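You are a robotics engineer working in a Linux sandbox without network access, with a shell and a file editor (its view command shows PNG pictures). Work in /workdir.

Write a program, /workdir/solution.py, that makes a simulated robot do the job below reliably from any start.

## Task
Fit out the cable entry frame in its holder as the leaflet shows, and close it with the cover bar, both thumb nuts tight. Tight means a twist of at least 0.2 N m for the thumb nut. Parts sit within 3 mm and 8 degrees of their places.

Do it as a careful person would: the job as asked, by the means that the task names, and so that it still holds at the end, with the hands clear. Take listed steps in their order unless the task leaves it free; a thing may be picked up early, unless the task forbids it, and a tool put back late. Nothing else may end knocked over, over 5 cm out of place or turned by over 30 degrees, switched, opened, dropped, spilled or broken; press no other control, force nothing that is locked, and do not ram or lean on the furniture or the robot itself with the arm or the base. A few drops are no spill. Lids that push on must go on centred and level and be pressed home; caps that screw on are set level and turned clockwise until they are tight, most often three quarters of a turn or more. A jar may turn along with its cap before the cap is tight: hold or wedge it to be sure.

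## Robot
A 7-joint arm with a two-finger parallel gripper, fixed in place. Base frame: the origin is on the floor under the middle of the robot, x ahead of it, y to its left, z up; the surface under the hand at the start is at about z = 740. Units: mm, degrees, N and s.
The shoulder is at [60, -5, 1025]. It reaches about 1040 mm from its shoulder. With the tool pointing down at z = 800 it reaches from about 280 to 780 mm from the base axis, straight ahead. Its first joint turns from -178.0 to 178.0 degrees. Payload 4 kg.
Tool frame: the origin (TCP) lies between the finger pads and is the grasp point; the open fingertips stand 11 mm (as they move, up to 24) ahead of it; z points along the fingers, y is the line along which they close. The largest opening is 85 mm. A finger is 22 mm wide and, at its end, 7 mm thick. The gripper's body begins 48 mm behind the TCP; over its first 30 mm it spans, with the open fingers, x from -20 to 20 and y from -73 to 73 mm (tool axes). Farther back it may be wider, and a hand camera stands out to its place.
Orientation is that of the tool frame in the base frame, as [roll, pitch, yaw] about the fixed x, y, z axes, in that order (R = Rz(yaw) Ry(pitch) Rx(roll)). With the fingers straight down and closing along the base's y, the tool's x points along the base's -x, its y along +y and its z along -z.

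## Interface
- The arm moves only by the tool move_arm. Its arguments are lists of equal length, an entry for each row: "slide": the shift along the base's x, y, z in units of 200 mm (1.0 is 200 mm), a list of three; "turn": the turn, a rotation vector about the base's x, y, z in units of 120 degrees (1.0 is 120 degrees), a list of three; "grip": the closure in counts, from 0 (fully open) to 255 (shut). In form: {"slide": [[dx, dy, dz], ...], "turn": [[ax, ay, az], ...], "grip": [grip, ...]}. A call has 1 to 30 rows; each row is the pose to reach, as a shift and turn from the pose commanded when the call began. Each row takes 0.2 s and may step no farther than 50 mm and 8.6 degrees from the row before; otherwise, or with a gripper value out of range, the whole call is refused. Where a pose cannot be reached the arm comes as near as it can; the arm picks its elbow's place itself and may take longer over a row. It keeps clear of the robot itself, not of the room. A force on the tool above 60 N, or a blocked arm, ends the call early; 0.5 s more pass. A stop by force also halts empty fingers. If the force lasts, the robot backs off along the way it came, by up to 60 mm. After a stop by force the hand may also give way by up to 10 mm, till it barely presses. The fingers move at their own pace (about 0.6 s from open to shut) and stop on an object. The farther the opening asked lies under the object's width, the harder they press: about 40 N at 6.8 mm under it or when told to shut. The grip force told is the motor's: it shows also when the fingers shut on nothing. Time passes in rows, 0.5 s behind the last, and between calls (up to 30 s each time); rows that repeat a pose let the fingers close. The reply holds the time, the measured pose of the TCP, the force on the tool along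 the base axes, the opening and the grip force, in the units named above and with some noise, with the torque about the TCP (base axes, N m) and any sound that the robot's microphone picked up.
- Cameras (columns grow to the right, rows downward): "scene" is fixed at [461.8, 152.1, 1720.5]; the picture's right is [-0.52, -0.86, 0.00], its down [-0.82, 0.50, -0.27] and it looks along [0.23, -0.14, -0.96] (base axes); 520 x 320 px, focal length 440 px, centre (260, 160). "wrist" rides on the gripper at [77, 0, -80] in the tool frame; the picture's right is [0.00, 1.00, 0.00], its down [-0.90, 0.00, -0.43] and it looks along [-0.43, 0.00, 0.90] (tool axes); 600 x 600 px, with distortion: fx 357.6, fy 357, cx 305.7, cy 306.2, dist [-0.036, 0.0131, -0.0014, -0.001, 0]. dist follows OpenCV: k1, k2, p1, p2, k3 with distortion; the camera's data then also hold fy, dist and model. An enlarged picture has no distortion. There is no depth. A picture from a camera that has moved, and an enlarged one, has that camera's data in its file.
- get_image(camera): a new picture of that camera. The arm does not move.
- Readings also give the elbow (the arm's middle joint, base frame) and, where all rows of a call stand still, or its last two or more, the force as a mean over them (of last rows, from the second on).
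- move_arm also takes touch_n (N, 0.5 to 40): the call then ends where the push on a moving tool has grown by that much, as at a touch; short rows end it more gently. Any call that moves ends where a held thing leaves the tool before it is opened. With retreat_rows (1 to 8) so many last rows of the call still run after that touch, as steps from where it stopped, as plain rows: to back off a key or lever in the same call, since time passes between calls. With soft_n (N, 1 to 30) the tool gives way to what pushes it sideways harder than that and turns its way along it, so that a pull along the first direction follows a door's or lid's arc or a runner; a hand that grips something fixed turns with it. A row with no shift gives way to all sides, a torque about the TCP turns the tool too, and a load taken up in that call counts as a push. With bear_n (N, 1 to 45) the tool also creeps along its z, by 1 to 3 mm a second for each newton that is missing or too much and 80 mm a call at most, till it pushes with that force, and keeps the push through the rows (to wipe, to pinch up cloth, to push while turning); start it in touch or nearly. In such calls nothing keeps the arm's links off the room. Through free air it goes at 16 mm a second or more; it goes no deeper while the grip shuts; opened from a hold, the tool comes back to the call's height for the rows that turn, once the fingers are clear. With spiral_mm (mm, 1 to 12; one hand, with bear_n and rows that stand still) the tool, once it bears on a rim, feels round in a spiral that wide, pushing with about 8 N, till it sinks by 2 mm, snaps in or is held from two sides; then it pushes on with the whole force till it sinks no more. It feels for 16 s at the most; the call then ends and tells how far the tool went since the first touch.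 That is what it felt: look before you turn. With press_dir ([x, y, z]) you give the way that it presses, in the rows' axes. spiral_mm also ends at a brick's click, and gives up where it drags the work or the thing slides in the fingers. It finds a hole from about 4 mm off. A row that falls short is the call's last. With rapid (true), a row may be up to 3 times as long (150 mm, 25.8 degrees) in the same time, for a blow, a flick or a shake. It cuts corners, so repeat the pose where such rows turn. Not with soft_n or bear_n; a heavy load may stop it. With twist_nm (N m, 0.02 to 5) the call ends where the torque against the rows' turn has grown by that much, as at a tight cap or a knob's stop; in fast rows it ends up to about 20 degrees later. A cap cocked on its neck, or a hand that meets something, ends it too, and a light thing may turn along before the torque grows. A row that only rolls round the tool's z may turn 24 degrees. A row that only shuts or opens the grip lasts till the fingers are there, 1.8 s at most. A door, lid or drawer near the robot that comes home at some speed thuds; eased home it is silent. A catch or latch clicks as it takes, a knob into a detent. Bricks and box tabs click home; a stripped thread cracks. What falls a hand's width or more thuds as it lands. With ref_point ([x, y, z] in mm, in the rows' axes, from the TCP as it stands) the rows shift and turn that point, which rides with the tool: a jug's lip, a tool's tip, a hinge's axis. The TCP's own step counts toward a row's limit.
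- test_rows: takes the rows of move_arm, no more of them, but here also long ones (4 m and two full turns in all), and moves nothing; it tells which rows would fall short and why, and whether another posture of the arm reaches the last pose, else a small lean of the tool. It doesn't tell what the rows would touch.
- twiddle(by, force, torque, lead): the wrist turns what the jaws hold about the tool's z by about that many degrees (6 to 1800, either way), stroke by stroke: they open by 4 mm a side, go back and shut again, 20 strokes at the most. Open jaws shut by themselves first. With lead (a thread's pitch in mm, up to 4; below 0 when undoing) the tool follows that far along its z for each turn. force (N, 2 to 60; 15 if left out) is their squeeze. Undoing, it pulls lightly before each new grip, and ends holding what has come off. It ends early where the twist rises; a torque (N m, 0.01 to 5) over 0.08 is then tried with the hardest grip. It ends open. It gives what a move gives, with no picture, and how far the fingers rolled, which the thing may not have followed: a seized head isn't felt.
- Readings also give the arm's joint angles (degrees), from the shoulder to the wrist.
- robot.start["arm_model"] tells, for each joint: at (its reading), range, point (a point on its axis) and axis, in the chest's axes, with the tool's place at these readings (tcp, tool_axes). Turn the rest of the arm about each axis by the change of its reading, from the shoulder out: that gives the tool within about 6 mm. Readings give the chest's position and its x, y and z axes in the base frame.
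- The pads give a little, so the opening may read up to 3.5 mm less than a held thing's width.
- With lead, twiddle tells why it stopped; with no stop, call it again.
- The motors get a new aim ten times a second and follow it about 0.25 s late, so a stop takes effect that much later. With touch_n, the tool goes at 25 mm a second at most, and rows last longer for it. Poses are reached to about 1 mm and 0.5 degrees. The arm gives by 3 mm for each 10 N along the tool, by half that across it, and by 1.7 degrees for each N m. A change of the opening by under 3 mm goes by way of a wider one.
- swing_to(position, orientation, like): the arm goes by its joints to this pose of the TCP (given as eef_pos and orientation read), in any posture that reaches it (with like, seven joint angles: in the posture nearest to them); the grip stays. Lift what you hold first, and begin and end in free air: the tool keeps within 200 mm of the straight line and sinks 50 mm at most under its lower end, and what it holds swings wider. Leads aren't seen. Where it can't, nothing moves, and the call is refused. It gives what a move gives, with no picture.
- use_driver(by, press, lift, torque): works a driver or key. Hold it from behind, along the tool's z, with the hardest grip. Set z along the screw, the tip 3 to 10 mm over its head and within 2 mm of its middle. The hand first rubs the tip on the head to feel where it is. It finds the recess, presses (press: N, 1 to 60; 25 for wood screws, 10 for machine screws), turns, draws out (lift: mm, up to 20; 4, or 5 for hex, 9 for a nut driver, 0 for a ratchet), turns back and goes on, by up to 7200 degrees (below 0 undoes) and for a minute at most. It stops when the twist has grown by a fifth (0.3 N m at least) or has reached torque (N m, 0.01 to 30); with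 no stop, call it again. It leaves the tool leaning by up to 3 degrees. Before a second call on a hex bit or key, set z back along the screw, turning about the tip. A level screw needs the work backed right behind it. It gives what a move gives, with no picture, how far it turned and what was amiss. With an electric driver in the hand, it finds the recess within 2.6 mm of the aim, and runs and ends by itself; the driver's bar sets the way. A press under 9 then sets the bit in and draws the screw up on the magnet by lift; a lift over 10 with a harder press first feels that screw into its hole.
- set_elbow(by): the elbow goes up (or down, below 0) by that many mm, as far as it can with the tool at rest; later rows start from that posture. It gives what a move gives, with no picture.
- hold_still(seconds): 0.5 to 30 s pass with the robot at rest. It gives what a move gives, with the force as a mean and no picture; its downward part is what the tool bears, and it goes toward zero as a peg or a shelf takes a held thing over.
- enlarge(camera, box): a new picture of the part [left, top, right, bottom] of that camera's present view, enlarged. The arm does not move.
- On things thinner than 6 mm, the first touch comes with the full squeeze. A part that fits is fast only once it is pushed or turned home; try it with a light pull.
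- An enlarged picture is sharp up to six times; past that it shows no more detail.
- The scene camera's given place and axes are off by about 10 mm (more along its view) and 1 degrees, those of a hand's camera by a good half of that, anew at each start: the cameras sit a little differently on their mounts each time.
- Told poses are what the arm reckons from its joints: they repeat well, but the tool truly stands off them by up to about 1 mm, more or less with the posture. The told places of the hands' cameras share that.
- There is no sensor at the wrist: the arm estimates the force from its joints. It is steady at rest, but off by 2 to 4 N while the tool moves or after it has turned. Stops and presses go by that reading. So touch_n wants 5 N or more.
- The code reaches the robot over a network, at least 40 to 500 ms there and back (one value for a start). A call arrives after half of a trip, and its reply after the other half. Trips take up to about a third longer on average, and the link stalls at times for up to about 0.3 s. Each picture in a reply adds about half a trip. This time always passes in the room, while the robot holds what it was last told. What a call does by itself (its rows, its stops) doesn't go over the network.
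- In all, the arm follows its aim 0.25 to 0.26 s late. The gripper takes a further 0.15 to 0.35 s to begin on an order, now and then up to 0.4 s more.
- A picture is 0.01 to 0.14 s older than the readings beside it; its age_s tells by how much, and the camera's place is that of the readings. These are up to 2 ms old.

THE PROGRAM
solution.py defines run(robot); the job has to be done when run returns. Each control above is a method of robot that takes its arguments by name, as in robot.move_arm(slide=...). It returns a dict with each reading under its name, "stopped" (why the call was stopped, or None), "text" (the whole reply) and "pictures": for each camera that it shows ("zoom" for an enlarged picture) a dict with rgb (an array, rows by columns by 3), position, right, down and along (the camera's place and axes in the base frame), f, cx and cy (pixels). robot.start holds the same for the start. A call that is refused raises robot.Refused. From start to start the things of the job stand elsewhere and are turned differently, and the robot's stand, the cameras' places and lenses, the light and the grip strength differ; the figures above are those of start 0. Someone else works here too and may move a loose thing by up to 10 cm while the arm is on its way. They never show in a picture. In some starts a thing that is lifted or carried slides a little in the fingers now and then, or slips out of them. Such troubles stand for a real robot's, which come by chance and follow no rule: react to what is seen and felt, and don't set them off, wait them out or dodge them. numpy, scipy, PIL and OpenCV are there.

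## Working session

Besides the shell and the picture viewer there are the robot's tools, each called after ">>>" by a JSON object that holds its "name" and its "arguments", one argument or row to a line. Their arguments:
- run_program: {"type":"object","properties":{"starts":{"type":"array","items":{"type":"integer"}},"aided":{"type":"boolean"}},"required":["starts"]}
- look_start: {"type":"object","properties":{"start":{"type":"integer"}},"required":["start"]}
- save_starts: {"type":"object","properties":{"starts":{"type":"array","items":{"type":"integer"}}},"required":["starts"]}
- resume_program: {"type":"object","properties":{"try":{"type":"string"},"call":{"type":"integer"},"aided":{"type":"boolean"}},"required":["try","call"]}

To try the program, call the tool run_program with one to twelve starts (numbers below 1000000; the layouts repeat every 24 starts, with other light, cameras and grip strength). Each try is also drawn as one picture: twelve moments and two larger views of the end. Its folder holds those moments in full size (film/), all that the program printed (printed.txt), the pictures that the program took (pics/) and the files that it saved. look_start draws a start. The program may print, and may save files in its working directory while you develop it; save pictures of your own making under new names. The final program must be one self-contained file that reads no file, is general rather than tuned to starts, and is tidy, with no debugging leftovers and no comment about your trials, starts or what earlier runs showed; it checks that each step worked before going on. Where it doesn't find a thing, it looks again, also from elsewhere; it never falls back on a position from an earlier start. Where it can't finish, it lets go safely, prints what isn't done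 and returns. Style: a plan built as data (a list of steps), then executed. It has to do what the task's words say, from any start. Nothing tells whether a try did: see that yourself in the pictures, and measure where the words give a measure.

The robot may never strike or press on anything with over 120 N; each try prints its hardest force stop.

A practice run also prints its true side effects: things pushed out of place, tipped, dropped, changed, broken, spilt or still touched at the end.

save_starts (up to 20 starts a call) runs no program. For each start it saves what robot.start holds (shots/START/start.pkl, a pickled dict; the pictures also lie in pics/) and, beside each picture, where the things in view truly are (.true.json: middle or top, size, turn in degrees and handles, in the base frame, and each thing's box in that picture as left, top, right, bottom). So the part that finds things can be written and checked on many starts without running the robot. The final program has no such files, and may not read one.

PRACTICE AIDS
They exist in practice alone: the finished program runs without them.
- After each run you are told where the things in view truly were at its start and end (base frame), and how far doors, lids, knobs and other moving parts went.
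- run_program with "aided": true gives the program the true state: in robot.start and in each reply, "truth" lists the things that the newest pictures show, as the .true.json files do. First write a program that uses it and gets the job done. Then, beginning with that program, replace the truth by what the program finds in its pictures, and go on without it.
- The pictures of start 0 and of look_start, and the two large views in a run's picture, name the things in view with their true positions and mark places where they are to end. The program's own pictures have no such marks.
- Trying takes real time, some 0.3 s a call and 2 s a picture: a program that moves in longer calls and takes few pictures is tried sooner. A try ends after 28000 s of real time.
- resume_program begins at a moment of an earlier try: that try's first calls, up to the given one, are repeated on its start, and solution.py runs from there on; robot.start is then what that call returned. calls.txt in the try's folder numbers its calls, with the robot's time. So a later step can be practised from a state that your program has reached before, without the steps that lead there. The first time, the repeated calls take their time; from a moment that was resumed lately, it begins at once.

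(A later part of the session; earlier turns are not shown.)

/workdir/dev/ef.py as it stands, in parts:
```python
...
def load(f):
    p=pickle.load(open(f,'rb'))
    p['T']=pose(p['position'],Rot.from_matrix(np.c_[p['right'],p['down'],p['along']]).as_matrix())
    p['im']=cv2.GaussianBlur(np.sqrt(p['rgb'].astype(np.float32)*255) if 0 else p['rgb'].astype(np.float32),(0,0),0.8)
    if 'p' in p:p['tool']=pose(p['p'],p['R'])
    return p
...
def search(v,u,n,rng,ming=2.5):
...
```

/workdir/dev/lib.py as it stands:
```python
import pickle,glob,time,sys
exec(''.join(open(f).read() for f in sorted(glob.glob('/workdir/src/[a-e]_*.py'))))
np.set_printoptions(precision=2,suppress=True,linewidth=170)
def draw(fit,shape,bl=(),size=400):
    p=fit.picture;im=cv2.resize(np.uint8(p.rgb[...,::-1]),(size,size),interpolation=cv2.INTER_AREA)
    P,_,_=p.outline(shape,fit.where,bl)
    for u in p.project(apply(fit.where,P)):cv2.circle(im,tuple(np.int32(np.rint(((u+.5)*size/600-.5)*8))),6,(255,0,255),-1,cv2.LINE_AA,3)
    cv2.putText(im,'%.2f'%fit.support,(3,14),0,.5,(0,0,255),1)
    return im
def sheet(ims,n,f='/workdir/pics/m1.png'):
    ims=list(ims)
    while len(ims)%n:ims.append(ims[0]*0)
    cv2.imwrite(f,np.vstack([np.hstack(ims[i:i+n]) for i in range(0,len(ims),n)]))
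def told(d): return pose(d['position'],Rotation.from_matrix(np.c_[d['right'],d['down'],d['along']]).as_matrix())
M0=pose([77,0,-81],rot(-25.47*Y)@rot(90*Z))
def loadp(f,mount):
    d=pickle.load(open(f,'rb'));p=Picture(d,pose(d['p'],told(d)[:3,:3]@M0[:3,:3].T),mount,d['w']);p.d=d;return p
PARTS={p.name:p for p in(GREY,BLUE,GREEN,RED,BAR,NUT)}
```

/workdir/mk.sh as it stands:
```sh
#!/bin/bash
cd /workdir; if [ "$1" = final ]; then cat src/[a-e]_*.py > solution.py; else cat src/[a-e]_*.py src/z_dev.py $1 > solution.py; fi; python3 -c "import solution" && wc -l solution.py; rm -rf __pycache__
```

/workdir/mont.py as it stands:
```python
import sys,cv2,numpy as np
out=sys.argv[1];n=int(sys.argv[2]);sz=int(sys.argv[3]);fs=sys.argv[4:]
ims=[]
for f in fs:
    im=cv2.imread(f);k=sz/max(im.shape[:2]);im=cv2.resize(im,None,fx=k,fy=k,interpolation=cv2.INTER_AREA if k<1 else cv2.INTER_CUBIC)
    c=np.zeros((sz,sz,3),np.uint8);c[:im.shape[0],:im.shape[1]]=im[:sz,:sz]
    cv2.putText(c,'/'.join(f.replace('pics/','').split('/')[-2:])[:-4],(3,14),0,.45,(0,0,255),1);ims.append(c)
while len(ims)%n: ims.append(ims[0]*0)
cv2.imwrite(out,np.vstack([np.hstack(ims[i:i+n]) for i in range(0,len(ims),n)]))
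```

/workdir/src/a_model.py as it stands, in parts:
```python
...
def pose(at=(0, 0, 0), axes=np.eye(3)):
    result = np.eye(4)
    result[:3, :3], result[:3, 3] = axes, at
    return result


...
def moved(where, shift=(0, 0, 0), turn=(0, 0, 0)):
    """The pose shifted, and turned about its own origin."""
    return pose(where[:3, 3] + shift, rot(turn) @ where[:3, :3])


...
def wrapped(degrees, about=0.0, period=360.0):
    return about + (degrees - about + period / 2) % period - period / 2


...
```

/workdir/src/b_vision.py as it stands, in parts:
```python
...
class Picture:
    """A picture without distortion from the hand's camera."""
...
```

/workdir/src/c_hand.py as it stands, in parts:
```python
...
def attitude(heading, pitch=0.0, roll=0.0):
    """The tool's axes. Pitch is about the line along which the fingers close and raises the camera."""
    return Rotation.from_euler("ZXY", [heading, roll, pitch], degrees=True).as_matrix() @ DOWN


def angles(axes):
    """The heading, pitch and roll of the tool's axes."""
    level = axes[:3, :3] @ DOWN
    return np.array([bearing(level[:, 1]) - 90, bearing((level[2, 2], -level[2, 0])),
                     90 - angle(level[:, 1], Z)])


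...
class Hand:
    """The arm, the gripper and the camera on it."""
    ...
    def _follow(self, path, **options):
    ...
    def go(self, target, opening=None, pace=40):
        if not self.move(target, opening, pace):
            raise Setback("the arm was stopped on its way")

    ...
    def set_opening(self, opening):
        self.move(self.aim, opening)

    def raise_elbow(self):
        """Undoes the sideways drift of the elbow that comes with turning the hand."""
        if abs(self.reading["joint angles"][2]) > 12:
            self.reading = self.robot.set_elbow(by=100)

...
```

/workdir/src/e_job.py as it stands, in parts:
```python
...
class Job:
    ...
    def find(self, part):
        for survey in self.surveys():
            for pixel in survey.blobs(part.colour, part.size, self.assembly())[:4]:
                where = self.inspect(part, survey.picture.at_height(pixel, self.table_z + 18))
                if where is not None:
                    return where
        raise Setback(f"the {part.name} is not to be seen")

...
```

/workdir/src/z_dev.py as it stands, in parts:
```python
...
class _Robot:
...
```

```bash
cd /workdir && cat > tw.py <<'E'
import sys,glob,re,os
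for d in sorted(glob.glob(f'/workdir/runs/{sys.argv[1]}_start*'),key=lambda s:int(s.split('start')[1])):
    o=[]
    for l in open(d+'/log.txt'):
        if l.startswith('STEP tighten'): o.append('|')
        if ' twid ' in l:
            z=re.search(r'\[.*?, .*?, (.*?)\]',l)[1]; r=re.search(r'rolled: (-?\d+)',l)[1]
            s='' if 'stopped' not in l else 'OK' if 'asked' in l else (re.search(r'([\d.]+) N m',l) or [0,l.split('stopped:')[1][:30]])[1]
            o.append(f'{z[1:]}/{r}:{s}')
    print(d.split('start')[1],' '.join(o[:20]))
E
python3 tw.py 016; grep -B3 -m1 "SETBACK the arm" runs/016_start9/log.txt | cut -c1-220;  grep -B6 -m1 "SETBACK the arm" runs/016_start10/log.txt | cut -c1-220; grep -B4 -m1 "SETBACK the grip" runs/016_start2/log.txt | cut -c1-220
```

```text
1 | 49.7/900: 48.2/800: 47.1/465:OK 47.1/2:OK | 50.2/900: 47.7/810: 47.2/475:OK 47.5/1:OK
2 | 48.6/900: 46.9/800: 46.0/529:OK 45.2/338: 45.6/488: 44.1/501: 42.4/173:OK 42.1/205:OK | 49.2/900: 46.9/810: 46.5/566: 46.1/282:OK 45.4/438: 45.1/451: 42.6/0: the grip shut on nothing
 45.1/820: 42.4/527: 41.7/471:OK
3 | 49.8/900: 48.9/800: 48.7/706: 47.9/730: 47.6/204:0.28 48.1/344:0.29 47.9/344:0.29 47.9/670: 46.1/571: 46.4/760: 46.6/720: 47.0/433: 46.9/830: 46.7/720: 47.0/320:0.27 47.5/750: 45.6/900: 45.9/800: 45.5/720:
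4 | 49.5/900: 48.1/800: 48.3/476:OK 48.4/2:OK | 49.1/900: 47.2/810: 47.1/476:OK 47.1/2:OK
5 | 51.5/900: 50.8/800: 49.4/489:OK 49.2/750: 49.1/383:OK 49.5/204:OK | 50.5/900: 48.0/810: 46.8/608: 46.3/667: 46.8/760: 47.2/370:OK 48.1/585:OK
6 | 49.9/900: 47.6/800: 46.4/553:0.37 46.5/300:0.36 | 50.9/900: 49.0/810: 46.7/598:0.36 47.4/522: 47.2/840: 47.0/720: 47.5/204:0.37 47.6/310:0.34
7 | 50.3/900: 48.9/790: 48.1/500:0.37 47.6/750: 47.7/238:0.37 48.5/168:0.37 | 48.8/900: 46.5/810: 45.7/563:OK 46.2/164:0.39
8 | 49.8/900: 48.6/790: 47.3/730: 48.1/180:0.32 49.0/446:0.32 | 51.0/900: 49.3/810: 48.7/564:0.33 49.2/154:0.33
9 
10 | 49.6/900: 48.2/800: 47.5/469:0.38 47.8/770: 48.4/730: 48.4/720: 48.1/720: 48.6/540: 46.0/800: 46.0/204:0.38 46.9/599:OK | 49.2/900: 47.8/810: 47.7/720: 47.8/540:OK 48.1/207:OK
11 
12 | 49.0/900: 46.8/800: 45.7/603: 45.5/830: 45.8/320:0.32 45.5/750: 45.4/435:0.31 45.2/800: 44.9/580: 45.0/760: 45.4/720: 45.4/720: 44.9/720: 42.4/720: 41.1/720: 41.1/720: 44.7/571: 44.3/760: 44.2/720:
  #42 set_  t 94.1 [524.9, 49.9, 1113.9] [-179.8   25.4   -0.3] F [-0.2  0.   0. ] Tz -0.04 w 85.2 j3/7 112 -13 out of reach, approached as far as the arm can: row 1
FIT f015 p18 inspect green sup 0.85 lik 0.85 [621.9 304.1 750.6] yaw -117.8 tilt 0.3  [([623.0, 306.0, 750.0], -118.0, 0)]
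  #45 move  t 100.4 [609.9, 267.0, 920.5] [-126.8    3.3   -0.3] F [-0.3  1.2  0.4] Tz 0.06 w 50.4 j3/7 91 -7 out of reach, approached as far as the arm can: row 11 (row 11: joint 1 at 
SETBACK the arm was stopped on its way
  #146 move  t 302.6 [763.1, -197.9, 889.2] [-199.5    5.6   -0.7] F [0.3 0.7 0.2] Tz 0.0 w 56.4 j3/7 4 -2
  #147 move  t 304.4 [775.5, -201.4, 833.5] [-199.5    5.6   -0.7] F [1.1 1.4 1.5] Tz -0.05 w 56.4 j3/7 4 -2
FIT f044 p55 inspect brass sup 1.00 lik 1.00 [ 782.3 -203.   754.5] yaw -180.0 tilt 0.4  [([754.0, -155.0, 755.0], -60.0, 0), ([783.0, -203.0, 755.0], -60.0, 0)]
  #149 move  t 307.5 [775.7, -201.2, 858.8] [-199.5    5.6   -0.7] F [0.7 0.3 1. ] Tz -0.02 w 56.4 j3/7 4 -2
  #150 move  t 309.1 [762.8, -197.5, 888.9] [-199.5    5.6   -0.7] F [1.9 1.3 0.9] Tz -0.1 w 56.4 j3/7 4 -2
  #151 move  t 311.4 [761.4, -196.5, 889.2] [-162.5    3.3   -0.2] F [-1.7  1.9  0.7] Tz -0.23 w 56.4 j3/7 2 33 out of reach, approached as far as the arm can: row 6 (row 6: joint 4 at it
SETBACK the arm was stopped on its way
  #235 twid  t 1232.2 [689.8, -15.1, 846.1] [75.3  1.  -0.6] F [1.8 0.3 1.2] Tz -0.06 w 38.1 j3/7 32 -88 fingers rolled: 282.0 strokes: 10 stopped: the twist at the wrist rose to the torque asked for
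  #236 twid  t 1292.6 [689.1, -15.4, 845.4] [-156.7   -0.3    0.9] F [ 0.9  1.6 -2.5] Tz 0.0 w 39.1 j3/7 0 23 fingers rolled: 438.0 strokes: 6
  #237 twid  t 1359.9 [688.6, -14.5, 845.1] [-31.8  -0.7  -0.6] F [ 3.1 -4.4  6.1] Tz -0.19 w 38.4 j3/7 102 -175 fingers rolled: 451.0 strokes: 8
  #238 twid  t 1377.8 [673.7, -7.4, 842.6] [-211.8   -0.5    0.9] F [-0.2  3.4 -1.1] Tz 0.07 w 0.0 j3/7 80 3 fingers rolled: 0.0 strokes: 0 stopped: the grip shut on nothing
SETBACK the grip shut on nothing
```

```bash
cd /workdir && cat > dy.py <<'E'
import sys,glob,re,os,ast
for d in sorted(glob.glob(f'/workdir/runs/{sys.argv[1]}_start*'),key=lambda s:int(s.split('start')[1])):
    o=[];y0={}
    for l in open(d+'/log.txt'):
        if l.startswith('STEP'): side=1 if 'first' in l else -1
        if 'height_over brass' in l and '[([' in l:
            for c,y,t in ast.literal_eval(l[l.find('[(['):]):
                if c[2]>815 and (c[1]-50)*side>0:
                    if side not in y0: y0[side]=y; o.append('| z%d'%c[2])
                    elif c[2]<826: o.append(str(int((y0[side]-y+180)%360-180)))
    print(d.split('start')[1],' '.join(o))
E
python3 dy.py 016; cat runs/016_start*/log.txt | grep -c crack; grep -h "HEIGHT_OVER" runs/016_start*/log.txt | awk '{a[$2]=a[$2]" "$3} END{for(k in a)print k,a[k]}'; grep -h MEASURE_FRAME runs/016_start*/log.txt; grep -h "^FIT" runs/016_start*/log.txt | awk '$3~/^p[0-9]/{k=$4" "$5; a[k]=a[k]" "int($9*100)} END{for(k in a)print k,a[k]}' | python3 -c "
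import sys
for l in sorted(sys.stdin):
    w=l.split(); v=sorted(map(int,w[2:])); print(w[0],w[1],len(v),v[:18],'med',v[len(v)//2])"
```

```text
1 | z830 34 | z830 36
2 | z830 43 | z830 39 45
3 | z830 31 31 40 40 46 46 50 50 51 | z830 32 32 42 42 47 47 51 51 53 53 54 54 55 55 56
4 | z830 34 | z830 37
5 | z830 38 | z830 42
6 | z830 22 | z830 40
7 | z830 34 | z830 28
8 | z830 22 | z830 19
9 
10 | z830 45 45 49 | z830 31
11 
12 | z830 34 34 45 45 50 50 53 53 56 56 58 58 60 60 61
0
red  None 0.1 0.5 0.3 0.4 0.1 0.7 -0.0 0.5 0.1 0.6
grey  0.4 1.1 1.0 0.8 1.1 1.0 1.2 0.6 1.5 1.0 1.5 1.6
black  None None None -0.4 -0.4 -0.0 -0.1 -0.4 -0.2 -0.6 -0.0 -0.4 0.1
brass  5.9 5.7 -0.2 7.0 7.0 1.0 6.8 6.7 0.8 0.6 0.6 6.7 6.5 0.5 6.4 6.3 0.2 0.3 0.2 0.3 0.3 0.4 0.5 0.4 0.2 0.3 0.5 0.4 0.4 0.3 0.3 6.4 6.5 0.5 6.6 6.6 0.4 0.8 6.6 6.5 0.4 0.4 0.5 0.5 0.4 0.3 0.6 0.4 0.3 6.5 6.4 0.6 0.6 0.6 0.5 0.4 0.3 0.4 0.4 0.5 0.5 0.5 0.3 0.4 0.5 0.4 7.0 7.1 0.7 6.9 6.9 0.7 6.5 6.5 0.6 6.3 6.1 0.3 6.9 6.7 0.5 6.6 6.7 0.8 6.4 6.4 0.3 6.2 6.8 0.3 6.7 6.5 0.6 7.1 6.9 0.9
blue  0.9 1.0 0.6 0.3 0.6 1.2 0.6 0.7 0.5 1.3
green  0.2 0.7 0.1 0.7 0.5 1.3 0.2 0.7 0.2 1.0
MEASURE_FRAME [689.9  49.9 739.4] -91.61 mount [ 77.4  -5.3 -95.1] white [220.6 224.  221.8]
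MEASURE_FRAME [689.7  50.3 739.5] -89.99 mount [ 80.8  -1.3 -83.2] white [245.5 245.2 233.6]
MEASURE_FRAME [690.2  49.4 740.2] -90.12 mount [ 69.3  -3.8 -77.3] white [226.8 216.3 199.5]
MEASURE_FRAME [689.   50.4 739.4] -90.00 mount [ 81.2  -0.3 -87.4] white [214.3 229.9 235.6]
MEASURE_FRAME [689.9  49.9 739.7] -89.95 mount [ 72.6   1.2 -81. ] white [205.8 205.3 199.3]
MEASURE_FRAME [690.3  49.6 739.7] -90.02 mount [ 72.8   1.4 -70.9] white [248.3 241.4 237.5]
MEASURE_FRAME [690.   50.4 739.5] -89.95 mount [ 72.    3.3 -73. ] white [218.9 215.7 207.3]
MEASURE_FRAME [690.2  49.5 740.1] -90.02 mount [ 80.6   0.4 -77.6] white [241.6 232.6 221.9]
MEASURE_FRAME [691.   51.2 740.1] -89.92 mount [ 79.8  -3.8 -78.4] white [228.1 224.3 215.3]
MEASURE_FRAME [690.5  50.4 739.9] -90.11 mount [ 76.   -2.4 -68.7] white [231.9 239.7 244.6]
MEASURE_FRAME [690.5  49.5 739.8] -90.07 mount [ 80.   -2.2 -90.1] white [221.3 217.2 210.1]
MEASURE_FRAME [689.9  49.7 739.1] -89.95 mount [ 79.8   5.1 -88.7] white [246.1 241.1 228.6]
height_over black 13 [7, 7, 8, 91, 91, 91, 92, 93, 94, 96, 96, 97, 99] med 92
height_over blue 10 [93, 95, 95, 95, 96, 96, 96, 98, 98, 99] med 96
height_over brass 96 [98, 98, 98, 99, 99, 99, 99, 99, 99, 99, 99, 99, 99, 99, 99, 99, 99, 99] med 100
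height_over green 10 [86, 89, 94, 94, 95, 96, 98, 98, 98, 100] med 96
height_over grey 12 [88, 90, 90, 91, 92, 92, 92, 92, 93, 93, 94, 95] med 92
height_over red 11 [0, 95, 95, 96, 96, 96, 98, 98, 98, 99, 99] med 96
inspect black 32 [79, 91, 95, 95, 95, 96, 97, 97, 97, 97, 97, 98, 98, 98, 98, 98, 98, 98] med 98
inspect blue 22 [85, 86, 88, 90, 90, 90, 90, 90, 90, 91, 91, 91, 92, 92, 92, 92, 95, 95] med 91
inspect brass 50 [91, 92, 92, 92, 96, 97, 97, 97, 97, 97, 97, 98, 98, 98, 98, 98, 98, 98] med 99
inspect green 40 [0, 85, 85, 86, 86, 86, 87, 87, 87, 88, 88, 88, 88, 88, 89, 89, 89, 89] med 90
inspect grey 26 [65, 89, 92, 92, 93, 95, 95, 96, 96, 97, 97, 97, 97, 97, 98, 98, 98, 98] med 97
inspect red 25 [82, 87, 89, 89, 89, 89, 89, 89, 89, 89, 89, 90, 90, 90, 90, 90, 90, 90] med 90
measure_held black 56 [56, 61, 67, 67, 69, 70, 71, 72, 74, 74, 76, 78, 81, 81, 82, 82, 84, 84] med 86
measure_held blue 40 [78, 84, 89, 90, 91, 92, 92, 92, 92, 92, 92, 92, 93, 93, 93, 93, 94, 94] med 95
measure_held brass 76 [93, 93, 93, 93, 93, 93, 93, 93, 93, 94, 94, 94, 94, 94, 94, 94, 94, 94] med 95
measure_held green 44 [0, 0, 0, 0, 0, 0, 0, 0, 0, 0, 89, 91, 92, 93, 93, 93, 94, 94] med 96
measure_held grey 63 [46, 63, 71, 79, 79, 80, 81, 81, 81, 82, 83, 83, 83, 83, 85, 85, 85, 87] med 89
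measure_held red 44 [44, 64, 68, 69, 72, 77, 79, 87, 93, 93, 94, 94, 95, 96, 96, 96, 96, 96] med 98
```

```bash
cd /workdir && sed -n '/STEP fit the grey/,/STEP fit the green/p' runs/016_start1/log.txt | grep -v "move  t" | cut -c1-185 | head -24; grep -m4 "FIT.*grey" runs/016_start3/log.txt | cut -c1-190; grep -B2 "SETBACK the cover bar has" runs/016_start1/log.txt | cut -c1-190; ls runs/016_start3/*grey* | head -4
```

```text
STEP fit the grey grommet cpu 3
FIT f007 p8 inspect grey sup 0.97 lik 0.97 [543.8  98.4 758. ] yaw -120.0 tilt 2.8  [([542.0, 95.0, 761.0], -118.0, 0)]
FIT f008 p9 inspect grey sup 0.96 lik 0.96 [541.   94.9 761. ] yaw -119.9 tilt 0.5  [([542.0, 95.0, 761.0], -118.0, 0)]
  #19 move 10 t 43.9 [540.8, 94.5, 773.9] [-119.7    0.4    0.2] F [ 0.9 -1.   0.2] Tz 0.06 w 29.9 j3/7 -5 44
FIT f009 p10 measure_held grey sup 0.87 lik 0.87 [540.6  94.5 876.3] yaw -119.8 tilt 1.2 held [-0.6  0.1 13.3] [-0.3  0.9  0.1] [([542.0, 96.0, 876.0], -120.0, 0)]
FIT f010 p11 measure_held grey sup 0.88 lik 0.88 [691.1  88.9 876.1] yaw -91.8 tilt 0.8 held [-0.5  0.1 13.4] [-0.3  0.3 -0. ] [([691.0, 91.0, 876.0], -92.0, 2)]
  #26 move 10 t 57.1 [691.2, 89.7, 844.8] [-91.8  -0.3  -0.5] F [0.5 0.2 0.1] Tz 0.06 w 20.1 j3/7 -13 73
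FIT f011 p12 measure_held grey sup 0.89 lik 0.89 [691.1  89.1 831.5] yaw -91.8 tilt 0.6 held [-0.5  0.1 13.3] [-0.3  0.9  0. ] [([691.0, 91.0, 831.0], -92.0, 1)]
FRAME_FROM_HERE [0.82, -1.43, -0.02] 0.11
  #29 move 10 t 59.8 [689.9, 89.5, 845.0] [-91.3  -0.5   0. ] F [-0.3 -1.2 -0.1] Tz -0.15 w 20.1 j3/7 -13 74
LINE_UP grey (0, 0)
  #30 move 8 t 62.0 [689.8, 89.2, 835.4] [-91.2  -0.6   0.3] F [-0.3 -0.6 -1.1] Tz 0.08 w 20.1 j3/7 -12 73 stopped in row 7: the force on the tool changed by as much as was asked; th
FIT f012 p14 measure_held grey sup 0.87 lik 0.87 [689.4  89.  820.2] yaw -92.4 tilt 2.1 held [ 0.  -0.5 15.2] [-0.   2.9  1.3] [([690.0, 90.0, 822.0], -91.0, 1)]
FIT f013 p15 measure_held grey sup 0.87 lik 0.87 [689.4  88.7 832.2] yaw -91.8 tilt 0.8 held [-0.5 -0.  13.3] [-0.3  0.1  0.1] [([689.0, 90.0, 832.0], -92.0, 1)]
FRAME_FROM_HERE [0.81, -1.36, -0.0] 0.07
  #35 move 10 t 66.8 [689.5, 89.0, 845.4] [-91.7  -0.6  -0.8] F [0.1 0.8 0.5] Tz 0.06 w 20.1 j3/7 -13 73
LINE_UP grey (0, 0)
  #36 move 8 t 69.1 [690.3, 88.9, 836.7] [-91.4  -0.2  -0.3] F [ 0.3 -0.5  0. ] Tz -0.08 w 20.1 j3/7 -13 74 stopped in row 7: the force on the tool changed by as much as was asked; th
FIT f014 p17 measure_held grey sup 0.88 lik 0.88 [689.7  88.8 821.7] yaw -92.7 tilt 2.3 held [-0.  -0.5 15. ] [-0.1  2.6  1.3] [([690.0, 90.0, 823.0], -92.0, 1)]
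FIT f015 p18 measure_held grey sup 0.87 lik 0.87 [688.   88.  831.4] yaw -92.3 tilt 0.9 held [-0.4 -0.1 13.3] [-0.3 -0.   0.4] [([688.0, 89.0, 831.0], -92.0, 1)]
FRAME_FROM_HERE [0.84, -1.35, -0.01] 0.11
  #41 move 10 t 74.1 [689.1, 88.0, 844.5] [-91.5  -0.   -0.7] F [ 0.   0.2 -0.5] Tz 0.01 w 20.1 j3/7 -13 74
FIT f016 p20 measure_held grey sup 0.87 lik 0.87 [688.8  87.6 831.3] yaw -91.7 tilt 0.6 held [-0.4 -0.1 13.2] [-0.3  0.2  0.3] [([689.0, 89.0, 831.0], -92.0, 1)]
FRAME_FROM_HERE [0.76, -1.41, -0.0] 0.12
FIT f008 p9 inspect grey sup 0.92 lik 0.92 [596.  121.8 757.6] yaw -100.5 tilt 1.2  [([595.0, 123.0, 761.0], -100.0, 0)]
FIT f009 p10 inspect grey sup 0.95 lik 0.95 [595.5 122.5 760.5] yaw -100.1 tilt 0.1  [([595.0, 123.0, 761.0], -100.0, 0)]
FIT f010 p11 measure_held grey sup 0.92 lik 0.46 [595.2 122.5 875.9] yaw -100.1 tilt 0.4 held [-0.3  0.  13.6] [-0.1 -0.3 -0.1] [([595.0, 123.0, 876.0], -100.0, 0)]
FIT f011 p13 inspect grey sup 0.98 lik 0.98 [480.  119.1 760.5] yaw -163.2 tilt 0.5  [([480.0, 120.0, 761.0], -163.0, 0)]
  #214 move 10 t 415.4 [690.8, 49.1, 863.2] [-90.4  -1.2  -0.1] F [-0.8 -0.2  0.9] Tz 0.01 w 20.1 j3/7 2 85
FIT f062 p82 measure_held black sup 0.57 lik 0.57 [690.5  52.3 850.8] yaw -90.9 tilt 21.1 held [ 3.5 -0.2 12.3] [ -0.  -19.7   0.6] [([691.0, 49.0, 843.0], 90.0, 177)]
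SETBACK the cover bar has turned in the fingers
--
  #255 move 10 t 499.2 [689.8, 50.2, 861.8] [-90.   -0.7   0. ] F [ 2.3 -0.9  1.8] Tz 0.08 w 20.1 j3/7 -5 82
FIT f073 p96 measure_held black sup 0.61 lik 0.61 [689.5  50.9 851.1] yaw -90.9 tilt 18.0 held [ 0.8 -0.3 10.7] [ -0.  -17.2   0.9] [([690.0, 50.0, 841.0], -90.0, 178)]
SETBACK the cover bar has turned in the fingers
runs/016_start3/f008_inspect_grey.jpg
runs/016_start3/f009_inspect_grey.jpg
runs/016_start3/f010_measure_grey.jpg
runs/016_start3/f011_inspect_grey.jpg
```

```bash
cd /workdir && grep -m7 ^FIT runs/016_start1/log.txt | cut -c1-120; grep -h "pads sup" runs/016_start*/log.txt | cut -c10- | tr '\n' ';'; R=runs/016_start1; python3 mont.py pics/m1.png 4 400 $R/f001* $R/f006* $R/f061* $R/f062* $R/f073* runs/016_start3/f010* $(ls runs/016_start5/*measure_black* | sed -n 3,4p)
```

```text
FIT f001 pads sup 0.69 [ 529.8   41.6 1095.2] 0.1
FIT f002 frame sup 0.94 [694.4  51.  738.6] -89.8
FIT f003 frame sup 0.85 [691.6  51.1 737.3] -89.9
FIT f004 frame sup 0.85 [688.7  51.1 737.2] -89.8
FIT f005 frame sup 0.89 [688.5  50.8 737.5] -89.9
FIT f006 frame sup 0.84 [688.8  49.  737.3] -89.8
FIT f007 p8 inspect grey sup 0.97 lik 0.97 [543.8  98.4 758. ] yaw -120.0 tilt 2.8  [([542.0, 95.0, 761.0], -118.0, 0)]
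pads sup 0.69 [ 529.8   41.6 1095.2] 0.1;pads sup 1.00 [ 523.3   50.2 1111.8] -0.2;pads sup 1.00 [ 529.3   47.1 1122. ] -0.2;pads sup 0.99 [ 524.3   50.5 1108.5] -0.9;pads sup 0.99 [ 530.5   49.9 1116.7] 0.4;pads sup 1.00 [ 524.8   51.6 1127. ] -0.5;pads sup 1.00 [ 525.1   53.1 1124.5] 0.1;pads sup 0.99 [ 520.8   50.4 1117.3] -0.4;pads sup 0.99 [ 521.3   45.5 1117.1] 0.6;pads sup 0.98 [ 520.2   49.8 1127.6] -0.2;pads sup 0.99 [ 525.2   47.3 1106.3] -0.1;pads sup 1.00 [ 525.3   57.8 1107.3] -0.3;
```

View /workdir/pics/m1.png

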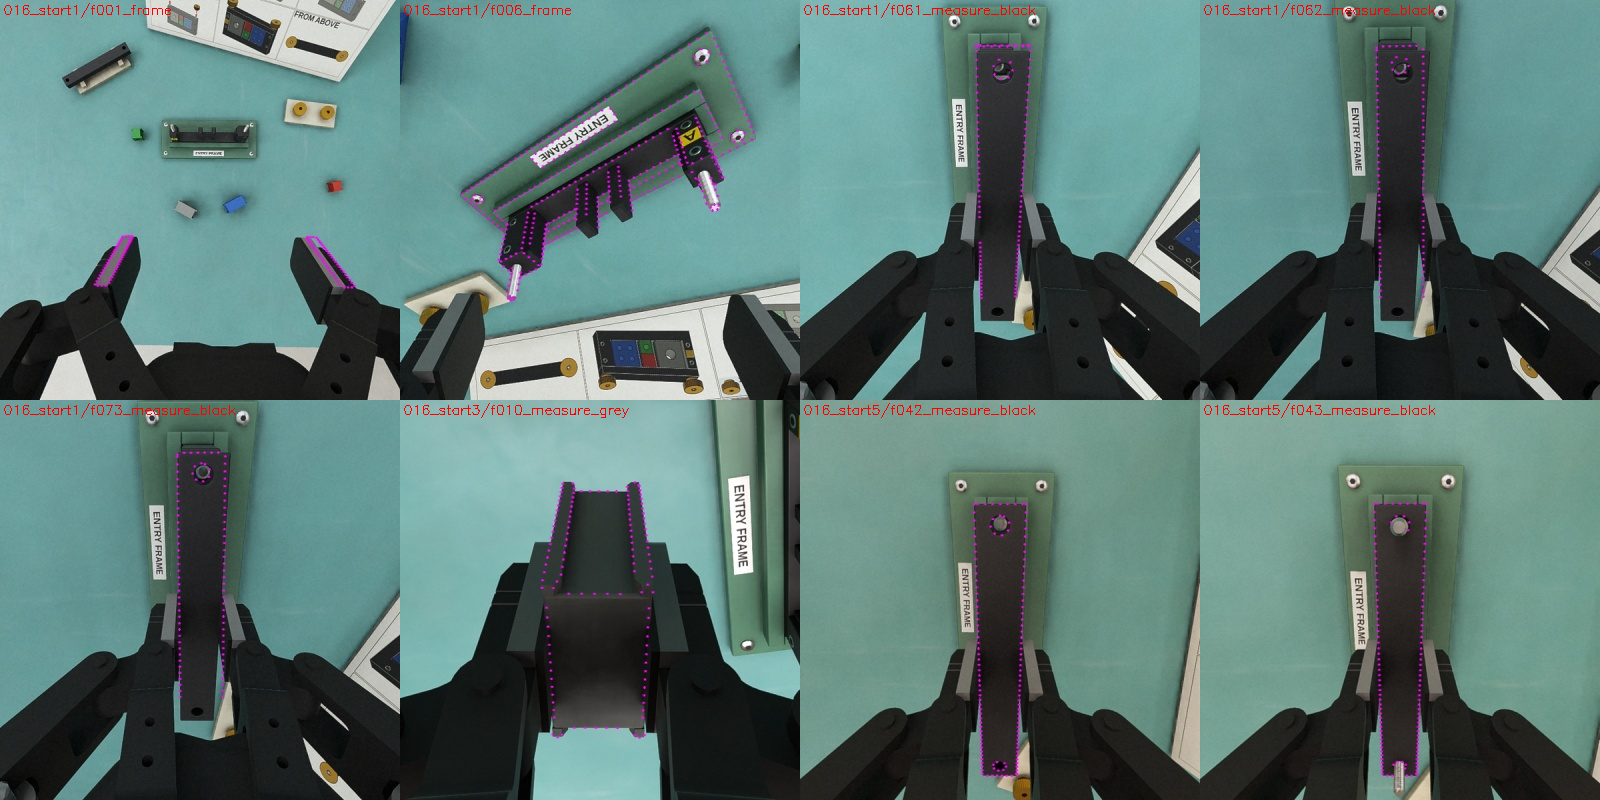

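```bash
cd /workdir && grep "inspect black" runs/016_start1/log.txt | cut -c1-160; cat >> dev/lib.py <<'E'
def shots(run):
    out={};f=open(f'/workdir/runs/{run}/shots.pkl','rb')
    while True:
        try:d=pickle.load(f)
        except EOFError:return out
        d['file']=f"/workdir/runs/{run}/pics/{d['call']+1:03d}_zoom.png";out[d['n']]=d
def pic(d,mount=None):
    return Picture(dict(d,rgb=cv2.imread(d['file'])[...,::-1]),d['tool'],d['mount'] if mount is None else mount,d['w'])
E
ls runs/016_start1/pics | head -12 | tr '\n' ' '; ls runs/016_start1/pics | wc -l; cd dev; python3 - <<'E'
exec(open('lib.py').read())
S=shots('016_start1'); print([(n,S[n]['call']) for n in range(1,5)],len(S))
E
```

```text
FIT f054 p73 inspect black sup 0.98 lik 0.98 [843.8 275.5 762.7] yaw -60.9 tilt 1.2  [([835.0, 280.0, 761.0], -60.0, 0)]
FIT f055 p74 inspect black sup 0.98 lik 0.98 [835.6 280.2 760.9] yaw -61.6 tilt 1.0  [([835.0, 280.0, 761.0], -60.0, 0)]
FIT f056 p75 inspect black sup 0.98 lik 0.98 [835.8 279.4 760.4] yaw -61.5 tilt 1.1  [([835.0, 280.0, 761.0], -60.0, 0)]
FIT f058 p78 inspect black sup 1.00 lik 1.00 [489.8  61.5 743.7] yaw -107.9 tilt 2.3  [([488.0, 58.0, 745.0], 73.0, 180)]
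FIT f059 p79 inspect black sup 0.99 lik 0.99 [487.4  57.4 746.5] yaw -108.0 tilt 1.6  [([488.0, 58.0, 745.0], 73.0, 180)]
FIT f064 p85 inspect black sup 1.00 lik 1.00 [618.  302.4 744.1] yaw -122.7 tilt 2.3  [([691.0, 49.0, 843.0], 90.0, 177)]
FIT f065 p86 inspect black sup 0.96 lik 0.96 [608.9 300.6 746.5] yaw -122.6 tilt 1.6  [([691.0, 49.0, 843.0], 90.0, 177)]
FIT f075 p99 inspect black sup 0.95 lik 0.95 [622.9  51.2 750.1] yaw -84.6 tilt 90.4  [([622.0, 51.0, 750.0], -83.0, 90)]
FIT f076 p100 inspect black sup 0.97 lik 0.97 [620.7  51.3 752.5] yaw -84.5 tilt 91.3  [([622.0, 51.0, 750.0], -83.0, 90)]
FIT f079 p104 inspect black sup 0.98 lik 0.98 [459.7  23.3 745.2] yaw -27.4 tilt 1.5  [([459.0, 19.0, 745.0], -26.0, 180)]
FIT f080 p105 inspect black sup 0.97 lik 0.97 [459.   18.6 746.2] yaw -27.4 tilt 1.6  [([459.0, 19.0, 745.0], -26.0, 180)]
000_scene.json 000_scene.png 000_wrist.json 000_wrist.png 003_zoom.json 003_zoom.png 004_zoom.json 004_zoom.png 007_zoom.json 007_zoom.png 009_zoom.json 009_zoom.png 274
[(1, 2), (2, 3), (3, 5), (4, 7)] 135
```

```bash
cd /workdir/dev; python3 - <<'E'
exec(open('lib.py').read())
S=shots('016_start1');ims=[]
for n in (75,79,100):
    im=cv2.imread(S[n]['file']); im=np.uint8(255*(im/255.)**0.55); ims.append(cv2.resize(im,(500,500)))
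sheet(ims,3)
E
ls /workdir/runs/005_start0/*.png /workdir/runs/004_start0/*.png /workdir/runs/006_start0/*.png /workdir/pics | tr '\n' ' '
```

```text
/workdir/runs/004_start0/bar.png /workdir/runs/004_start0/barz.png /workdir/runs/004_start0/blue.png /workdir/runs/004_start0/bluez.png /workdir/runs/004_start0/film.png /workdir/runs/004_start0/fr1.png /workdir/runs/004_start0/fr1z.png /workdir/runs/004_start0/fr2z.png /workdir/runs/004_start0/fr3z.png /workdir/runs/004_start0/green.png /workdir/runs/004_start0/greenz.png /workdir/runs/004_start0/grey.png /workdir/runs/004_start0/greyz.png /workdir/runs/004_start0/leaf.png /workdir/runs/004_start0/leaf2.png /workdir/runs/004_start0/leaf3.png /workdir/runs/004_start0/leaf3z0.png /workdir/runs/004_start0/leaf3z1.png /workdir/runs/004_start0/leaf3z2.png /workdir/runs/004_start0/leaf3z3.png /workdir/runs/004_start0/leafz.png /workdir/runs/004_start0/nut.png /workdir/runs/004_start0/nutz.png /workdir/runs/004_start0/red.png /workdir/runs/004_start0/redz.png /workdir/runs/005_start0/c0.png /workdir/runs/005_start0/c1.png /workdir/runs/005_start0/c10.png /workdir/runs/005_start0/c2.png /workdir/runs/005_start0/c3.png /workdir/runs/005_start0/c4.png /workdir/runs/005_start0/c5.png /workdir/runs/005_start0/c6.png /workdir/runs/005_start0/c7.png /workdir/runs/005_start0/c8.png /workdir/runs/005_start0/c9.png /workdir/runs/005_start0/film.png /workdir/runs/005_start0/g0.png /workdir/runs/005_start0/g120.png /workdir/runs/005_start0/g160.png /workdir/runs/005_start0/g195.png /workdir/runs/005_start0/g255.png /workdir/runs/005_start0/g60.png /workdir/runs/005_start0/top.png /workdir/runs/005_start0/top0.png /workdir/runs/006_start0/film.png  /workdir/pics: m1.png m2.png m3.png sc0.png sc1.png wr0.png wr1.png [ WARN:0@0.184] global loadsave.cpp:275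 findDecoder imread_('/workdir/runs/016_start1/pics/189_zoom.png'): can't open/read file: check file path/integrity
Traceback (most recent call last):
  File "<stdin>", line 4, in <module>
TypeError: unsupported operand type(s) for /: 'NoneType' and 'float'
```

View /workdir/pics/m1.png

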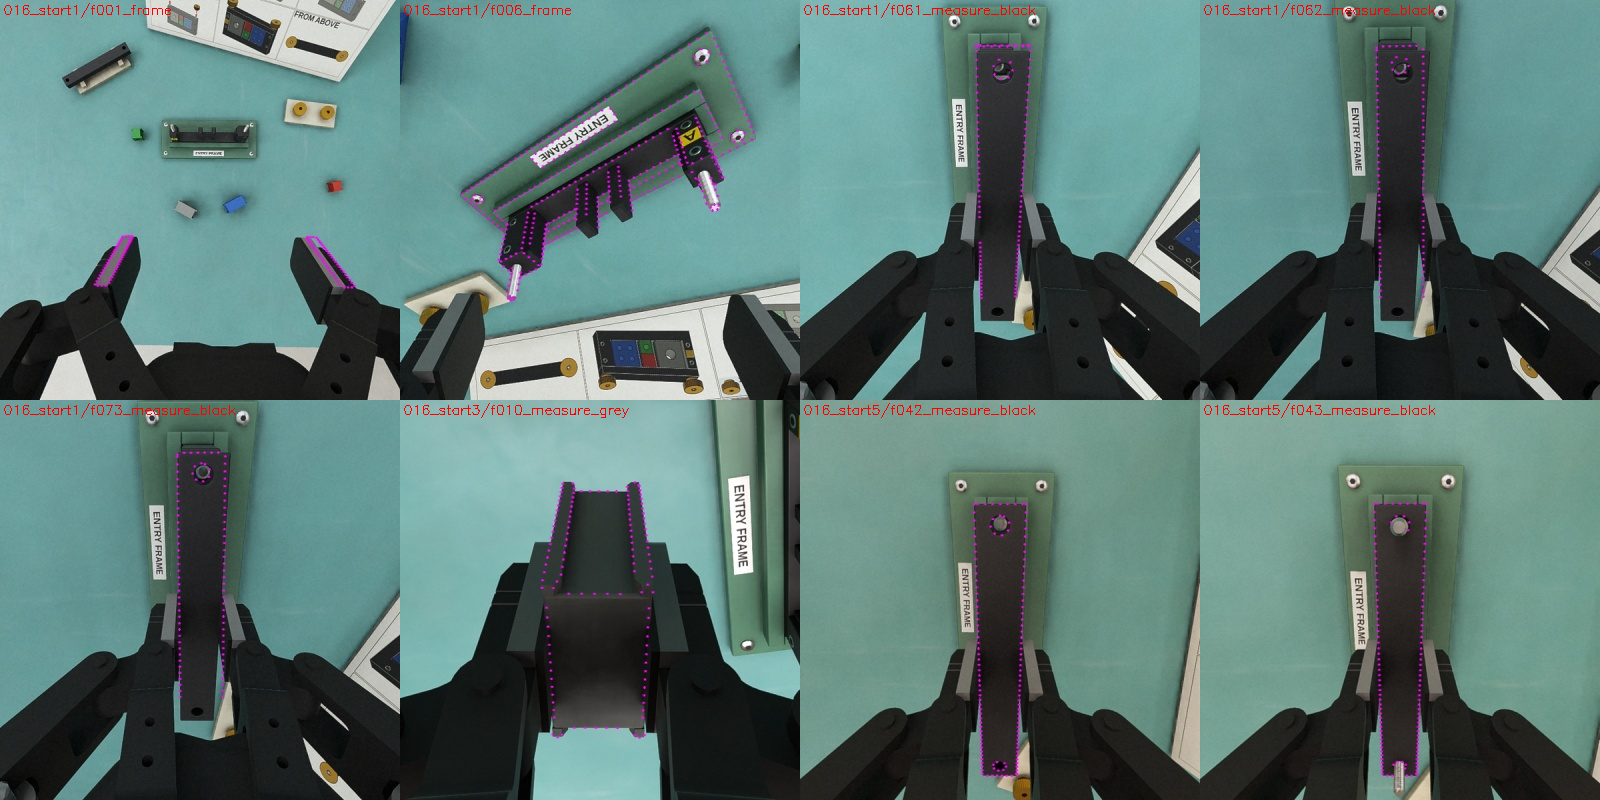

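```bash
cd /workdir/dev; python3 - <<'E'
s=open('lib.py').read()
s=s.replace("""d['file']=f"/workdir/runs/{run}/pics/{d['call']+1:03d}_zoom.png";""","""d['file']=files[d['n']-1];""").replace("    out={};f=open(","    files=sorted(glob.glob(f'/workdir/runs/{run}/pics/*_zoom.png'),key=lambda s:int(s.split('/')[-1].split('_')[0]))\n    out={};f=open(")
open('lib.py','w').write(s)
exec(s)
S=shots('016_start1');ims=[]
for n in (75,79,100):
    im=cv2.imread(S[n]['file']); im=np.uint8(255*(im/255.)**0.55); ims.append(cv2.resize(im[40:540,150:450],(420,700)))
sheet(ims,3,'/workdir/pics/m2.png')
E
```

```text
(no output)
```

View /workdir/pics/m2.png

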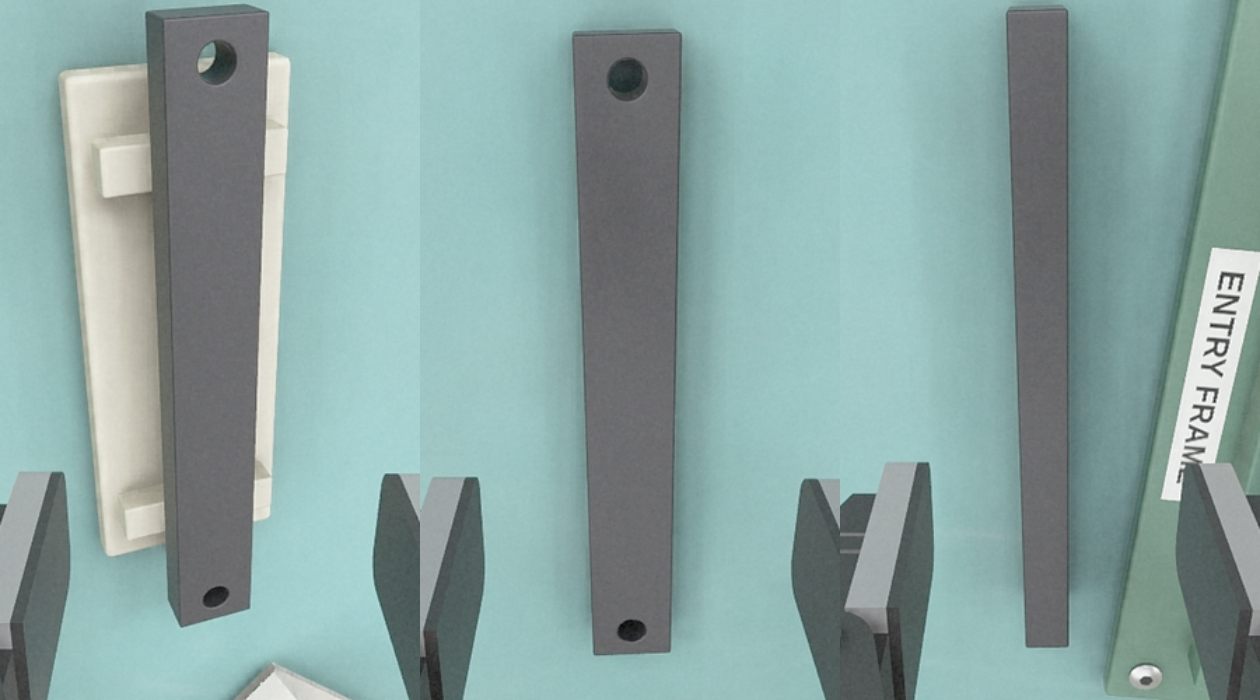

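```bash
cd /workdir && grep -m4 twid runs/016_start3/log.txt | cut -c1-60; grep -m4 twid runs/016_start3/calls.txt; cat > dev/x1.py <<'E'

def run(robot):
    h=Hand(_Robot(robot)); h.grip=140
    def yaw():
        r=robot.enlarge(camera='wrist',box=[200,280,400,480]); return [int(wrapped(-66-t['yaw'])) for t in r['truth'] if t['name']=='thumb nut' and t['centre'][2]>800][0]
    def turn(total,rows,**k):
        h._follow([moved(h.aim,turn=-total*(i+1)/rows*Z) for i in range(rows)],**k)
    h.reading=robot.twiddle(by=420,lead=1); h.aim=h.tool; print(yaw())
    for z in (846,842.5):
        home=pose([690.2,115.6,z],attitude(-90))
        h.go(home,38); h.raise_elbow(); h.set_opening(0); print('z',z,h.reading['gripper_force'],h.opening)
        turn(-30-yaw(),12); out=[]
        for i in range(16):
            turn(6,1); out.append((h.reading['torque'][2],yaw()))
        print(out,h.opening); out=[]
        for i in range(3):
            turn(20,30); out.append((h.reading['torque'][2],yaw()))
        print('slow',out); out=[]
        for tw in (.25,.3,.35,.4):
            h.go(home,38); h.set_opening(0); a=angles(h.tool)[0]
            turn(40,20,twist_nm=tw); out.append((tw,round(wrapped(a-angles(h.tool)[0])),yaw()))
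        print('tw',out)
        h.set_opening(38); h.go(pose(home[:3,3],attitude(-250))); h.set_opening(0); turn(-150,30); print('back',yaw()); h.set_opening(38)
        h.go(home); h.set_opening(0); turn(-40-yaw(),30); h.set_opening(38)
E
./mk.sh dev/x1.py
```

```text
  #215 twid  t 506.1 [689.5, 115.9, 849.8] [-269.8   -0.5   
  #216 twid  t 567.0 [690.9, 116.1, 848.9] [10.1 -0.7 -0.1] 
  #217 twid  t 639.6 [690.2, 115.9, 848.7] [24.5 -1.  -0.9] 
  #218 twid  t 707.2 [690.3, 116.8, 847.9] [15.5 -0.9 -1.3] 
215 506.1 s twiddle
216 567.0 s twiddle
217 639.6 s twiddle
218 707.2 s twiddle
1282 solution.py
```

>>> {"name": "resume_program", "arguments": {
  "try": "016_start3",
  "call": 216,
  "aided": true
}}

```text
start 3: the program ran to its end; ended at 856 s after 143 calls; force stops 0; side effects: none; picture: runs/017_start3/film.png
truly, at the start (base frame, mm): large grey grommet middle [595.0, 123.0, 761.0], turned -100.0 degrees; large blue grommet middle [555.0, -16.0, 761.0], turned -95.0 degrees; small green grommet middle [558.0, 302.0, 750.0], turned -103.0 degrees; small red grommet middle [616.0, -195.0, 750.0], turned -89.0 degrees; cover bar middle [782.0, 281.0, 761.0], turned -74.0 degrees; thumb nut middle [699.0, -152.0, 755.0], turned -66.0 degrees; thumb nut middle [722.0, -203.0, 755.0], turned -66.0 degrees; nut board middle [711.0, -178.0, 748.0], turned -66.0 degrees
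truly, at the end (base frame, mm): large grey grommet middle [691.0, 89.0, 785.0], turned -90.0 degrees; large blue grommet middle [691.0, 19.0, 785.0], turned -90.0 degrees; small green grommet middle [691.0, 54.0, 774.0], turned -90.0 degrees; small red grommet middle [690.0, 54.0, 795.0], turned -90.0 degrees; cover bar middle [690.0, 49.0, 811.0], turned 90.0 degrees; thumb nut middle [690.0, 116.0, 825.0], turned -26.0 degrees; thumb nut middle [722.0, -203.0, 755.0], turned -66.0 degrees; entry frame middle [690.0, 50.0, 790.0], turned -90.0 degrees; bar rest middle [782.0, 281.0, 748.0], turned -74.0 degrees; leaflet middle [963.0, 62.0, 873.0], turned -89.0 degrees; nut board middle [711.0, -178.0, 748.0], turned -66.0 degrees
-32
z 846 22.4 26.0
[(0.02, -24), (0.0, -18), (0.11, -12), (0.11, -6), (-0.06, 0), (0.23, 6), (0.16, 9), (0.22, 10), (0.05, 10), (0.22, 10), (0.09, 14), (0.08, 18), (0.27, 18), (0.3, 18), (0.2, 18), (0.26, 18)] 25.2
slow [(0.12, 20), (0.17, 21), (0.21, 21)]
tw [(0.25, 17, 21), (0.3, 40, 22), (0.35, 40, 23), (0.4, 16, 23)]
back 20
z 842.5 21.4 25.2
[(-0.11, -24), (0.0, -18), (0.04, -12), (0.19, -6), (0.01, 0), (0.31, 5), (0.06, 9), (0.12, 14), (0.04, 18), (0.32, 18), (0.26, 18), (0.12, 18), (0.05, 18), (0.33, 19), (0.23, 19), (0.35, 19)] 26.0
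slow [(0.16, 20), (0.16, 21), (0.2, 22)]
tw [(0.25, 19, 22), (0.3, 15, 22), (0.35, 16, 22), (0.4, 15, 21)]
back -128
```

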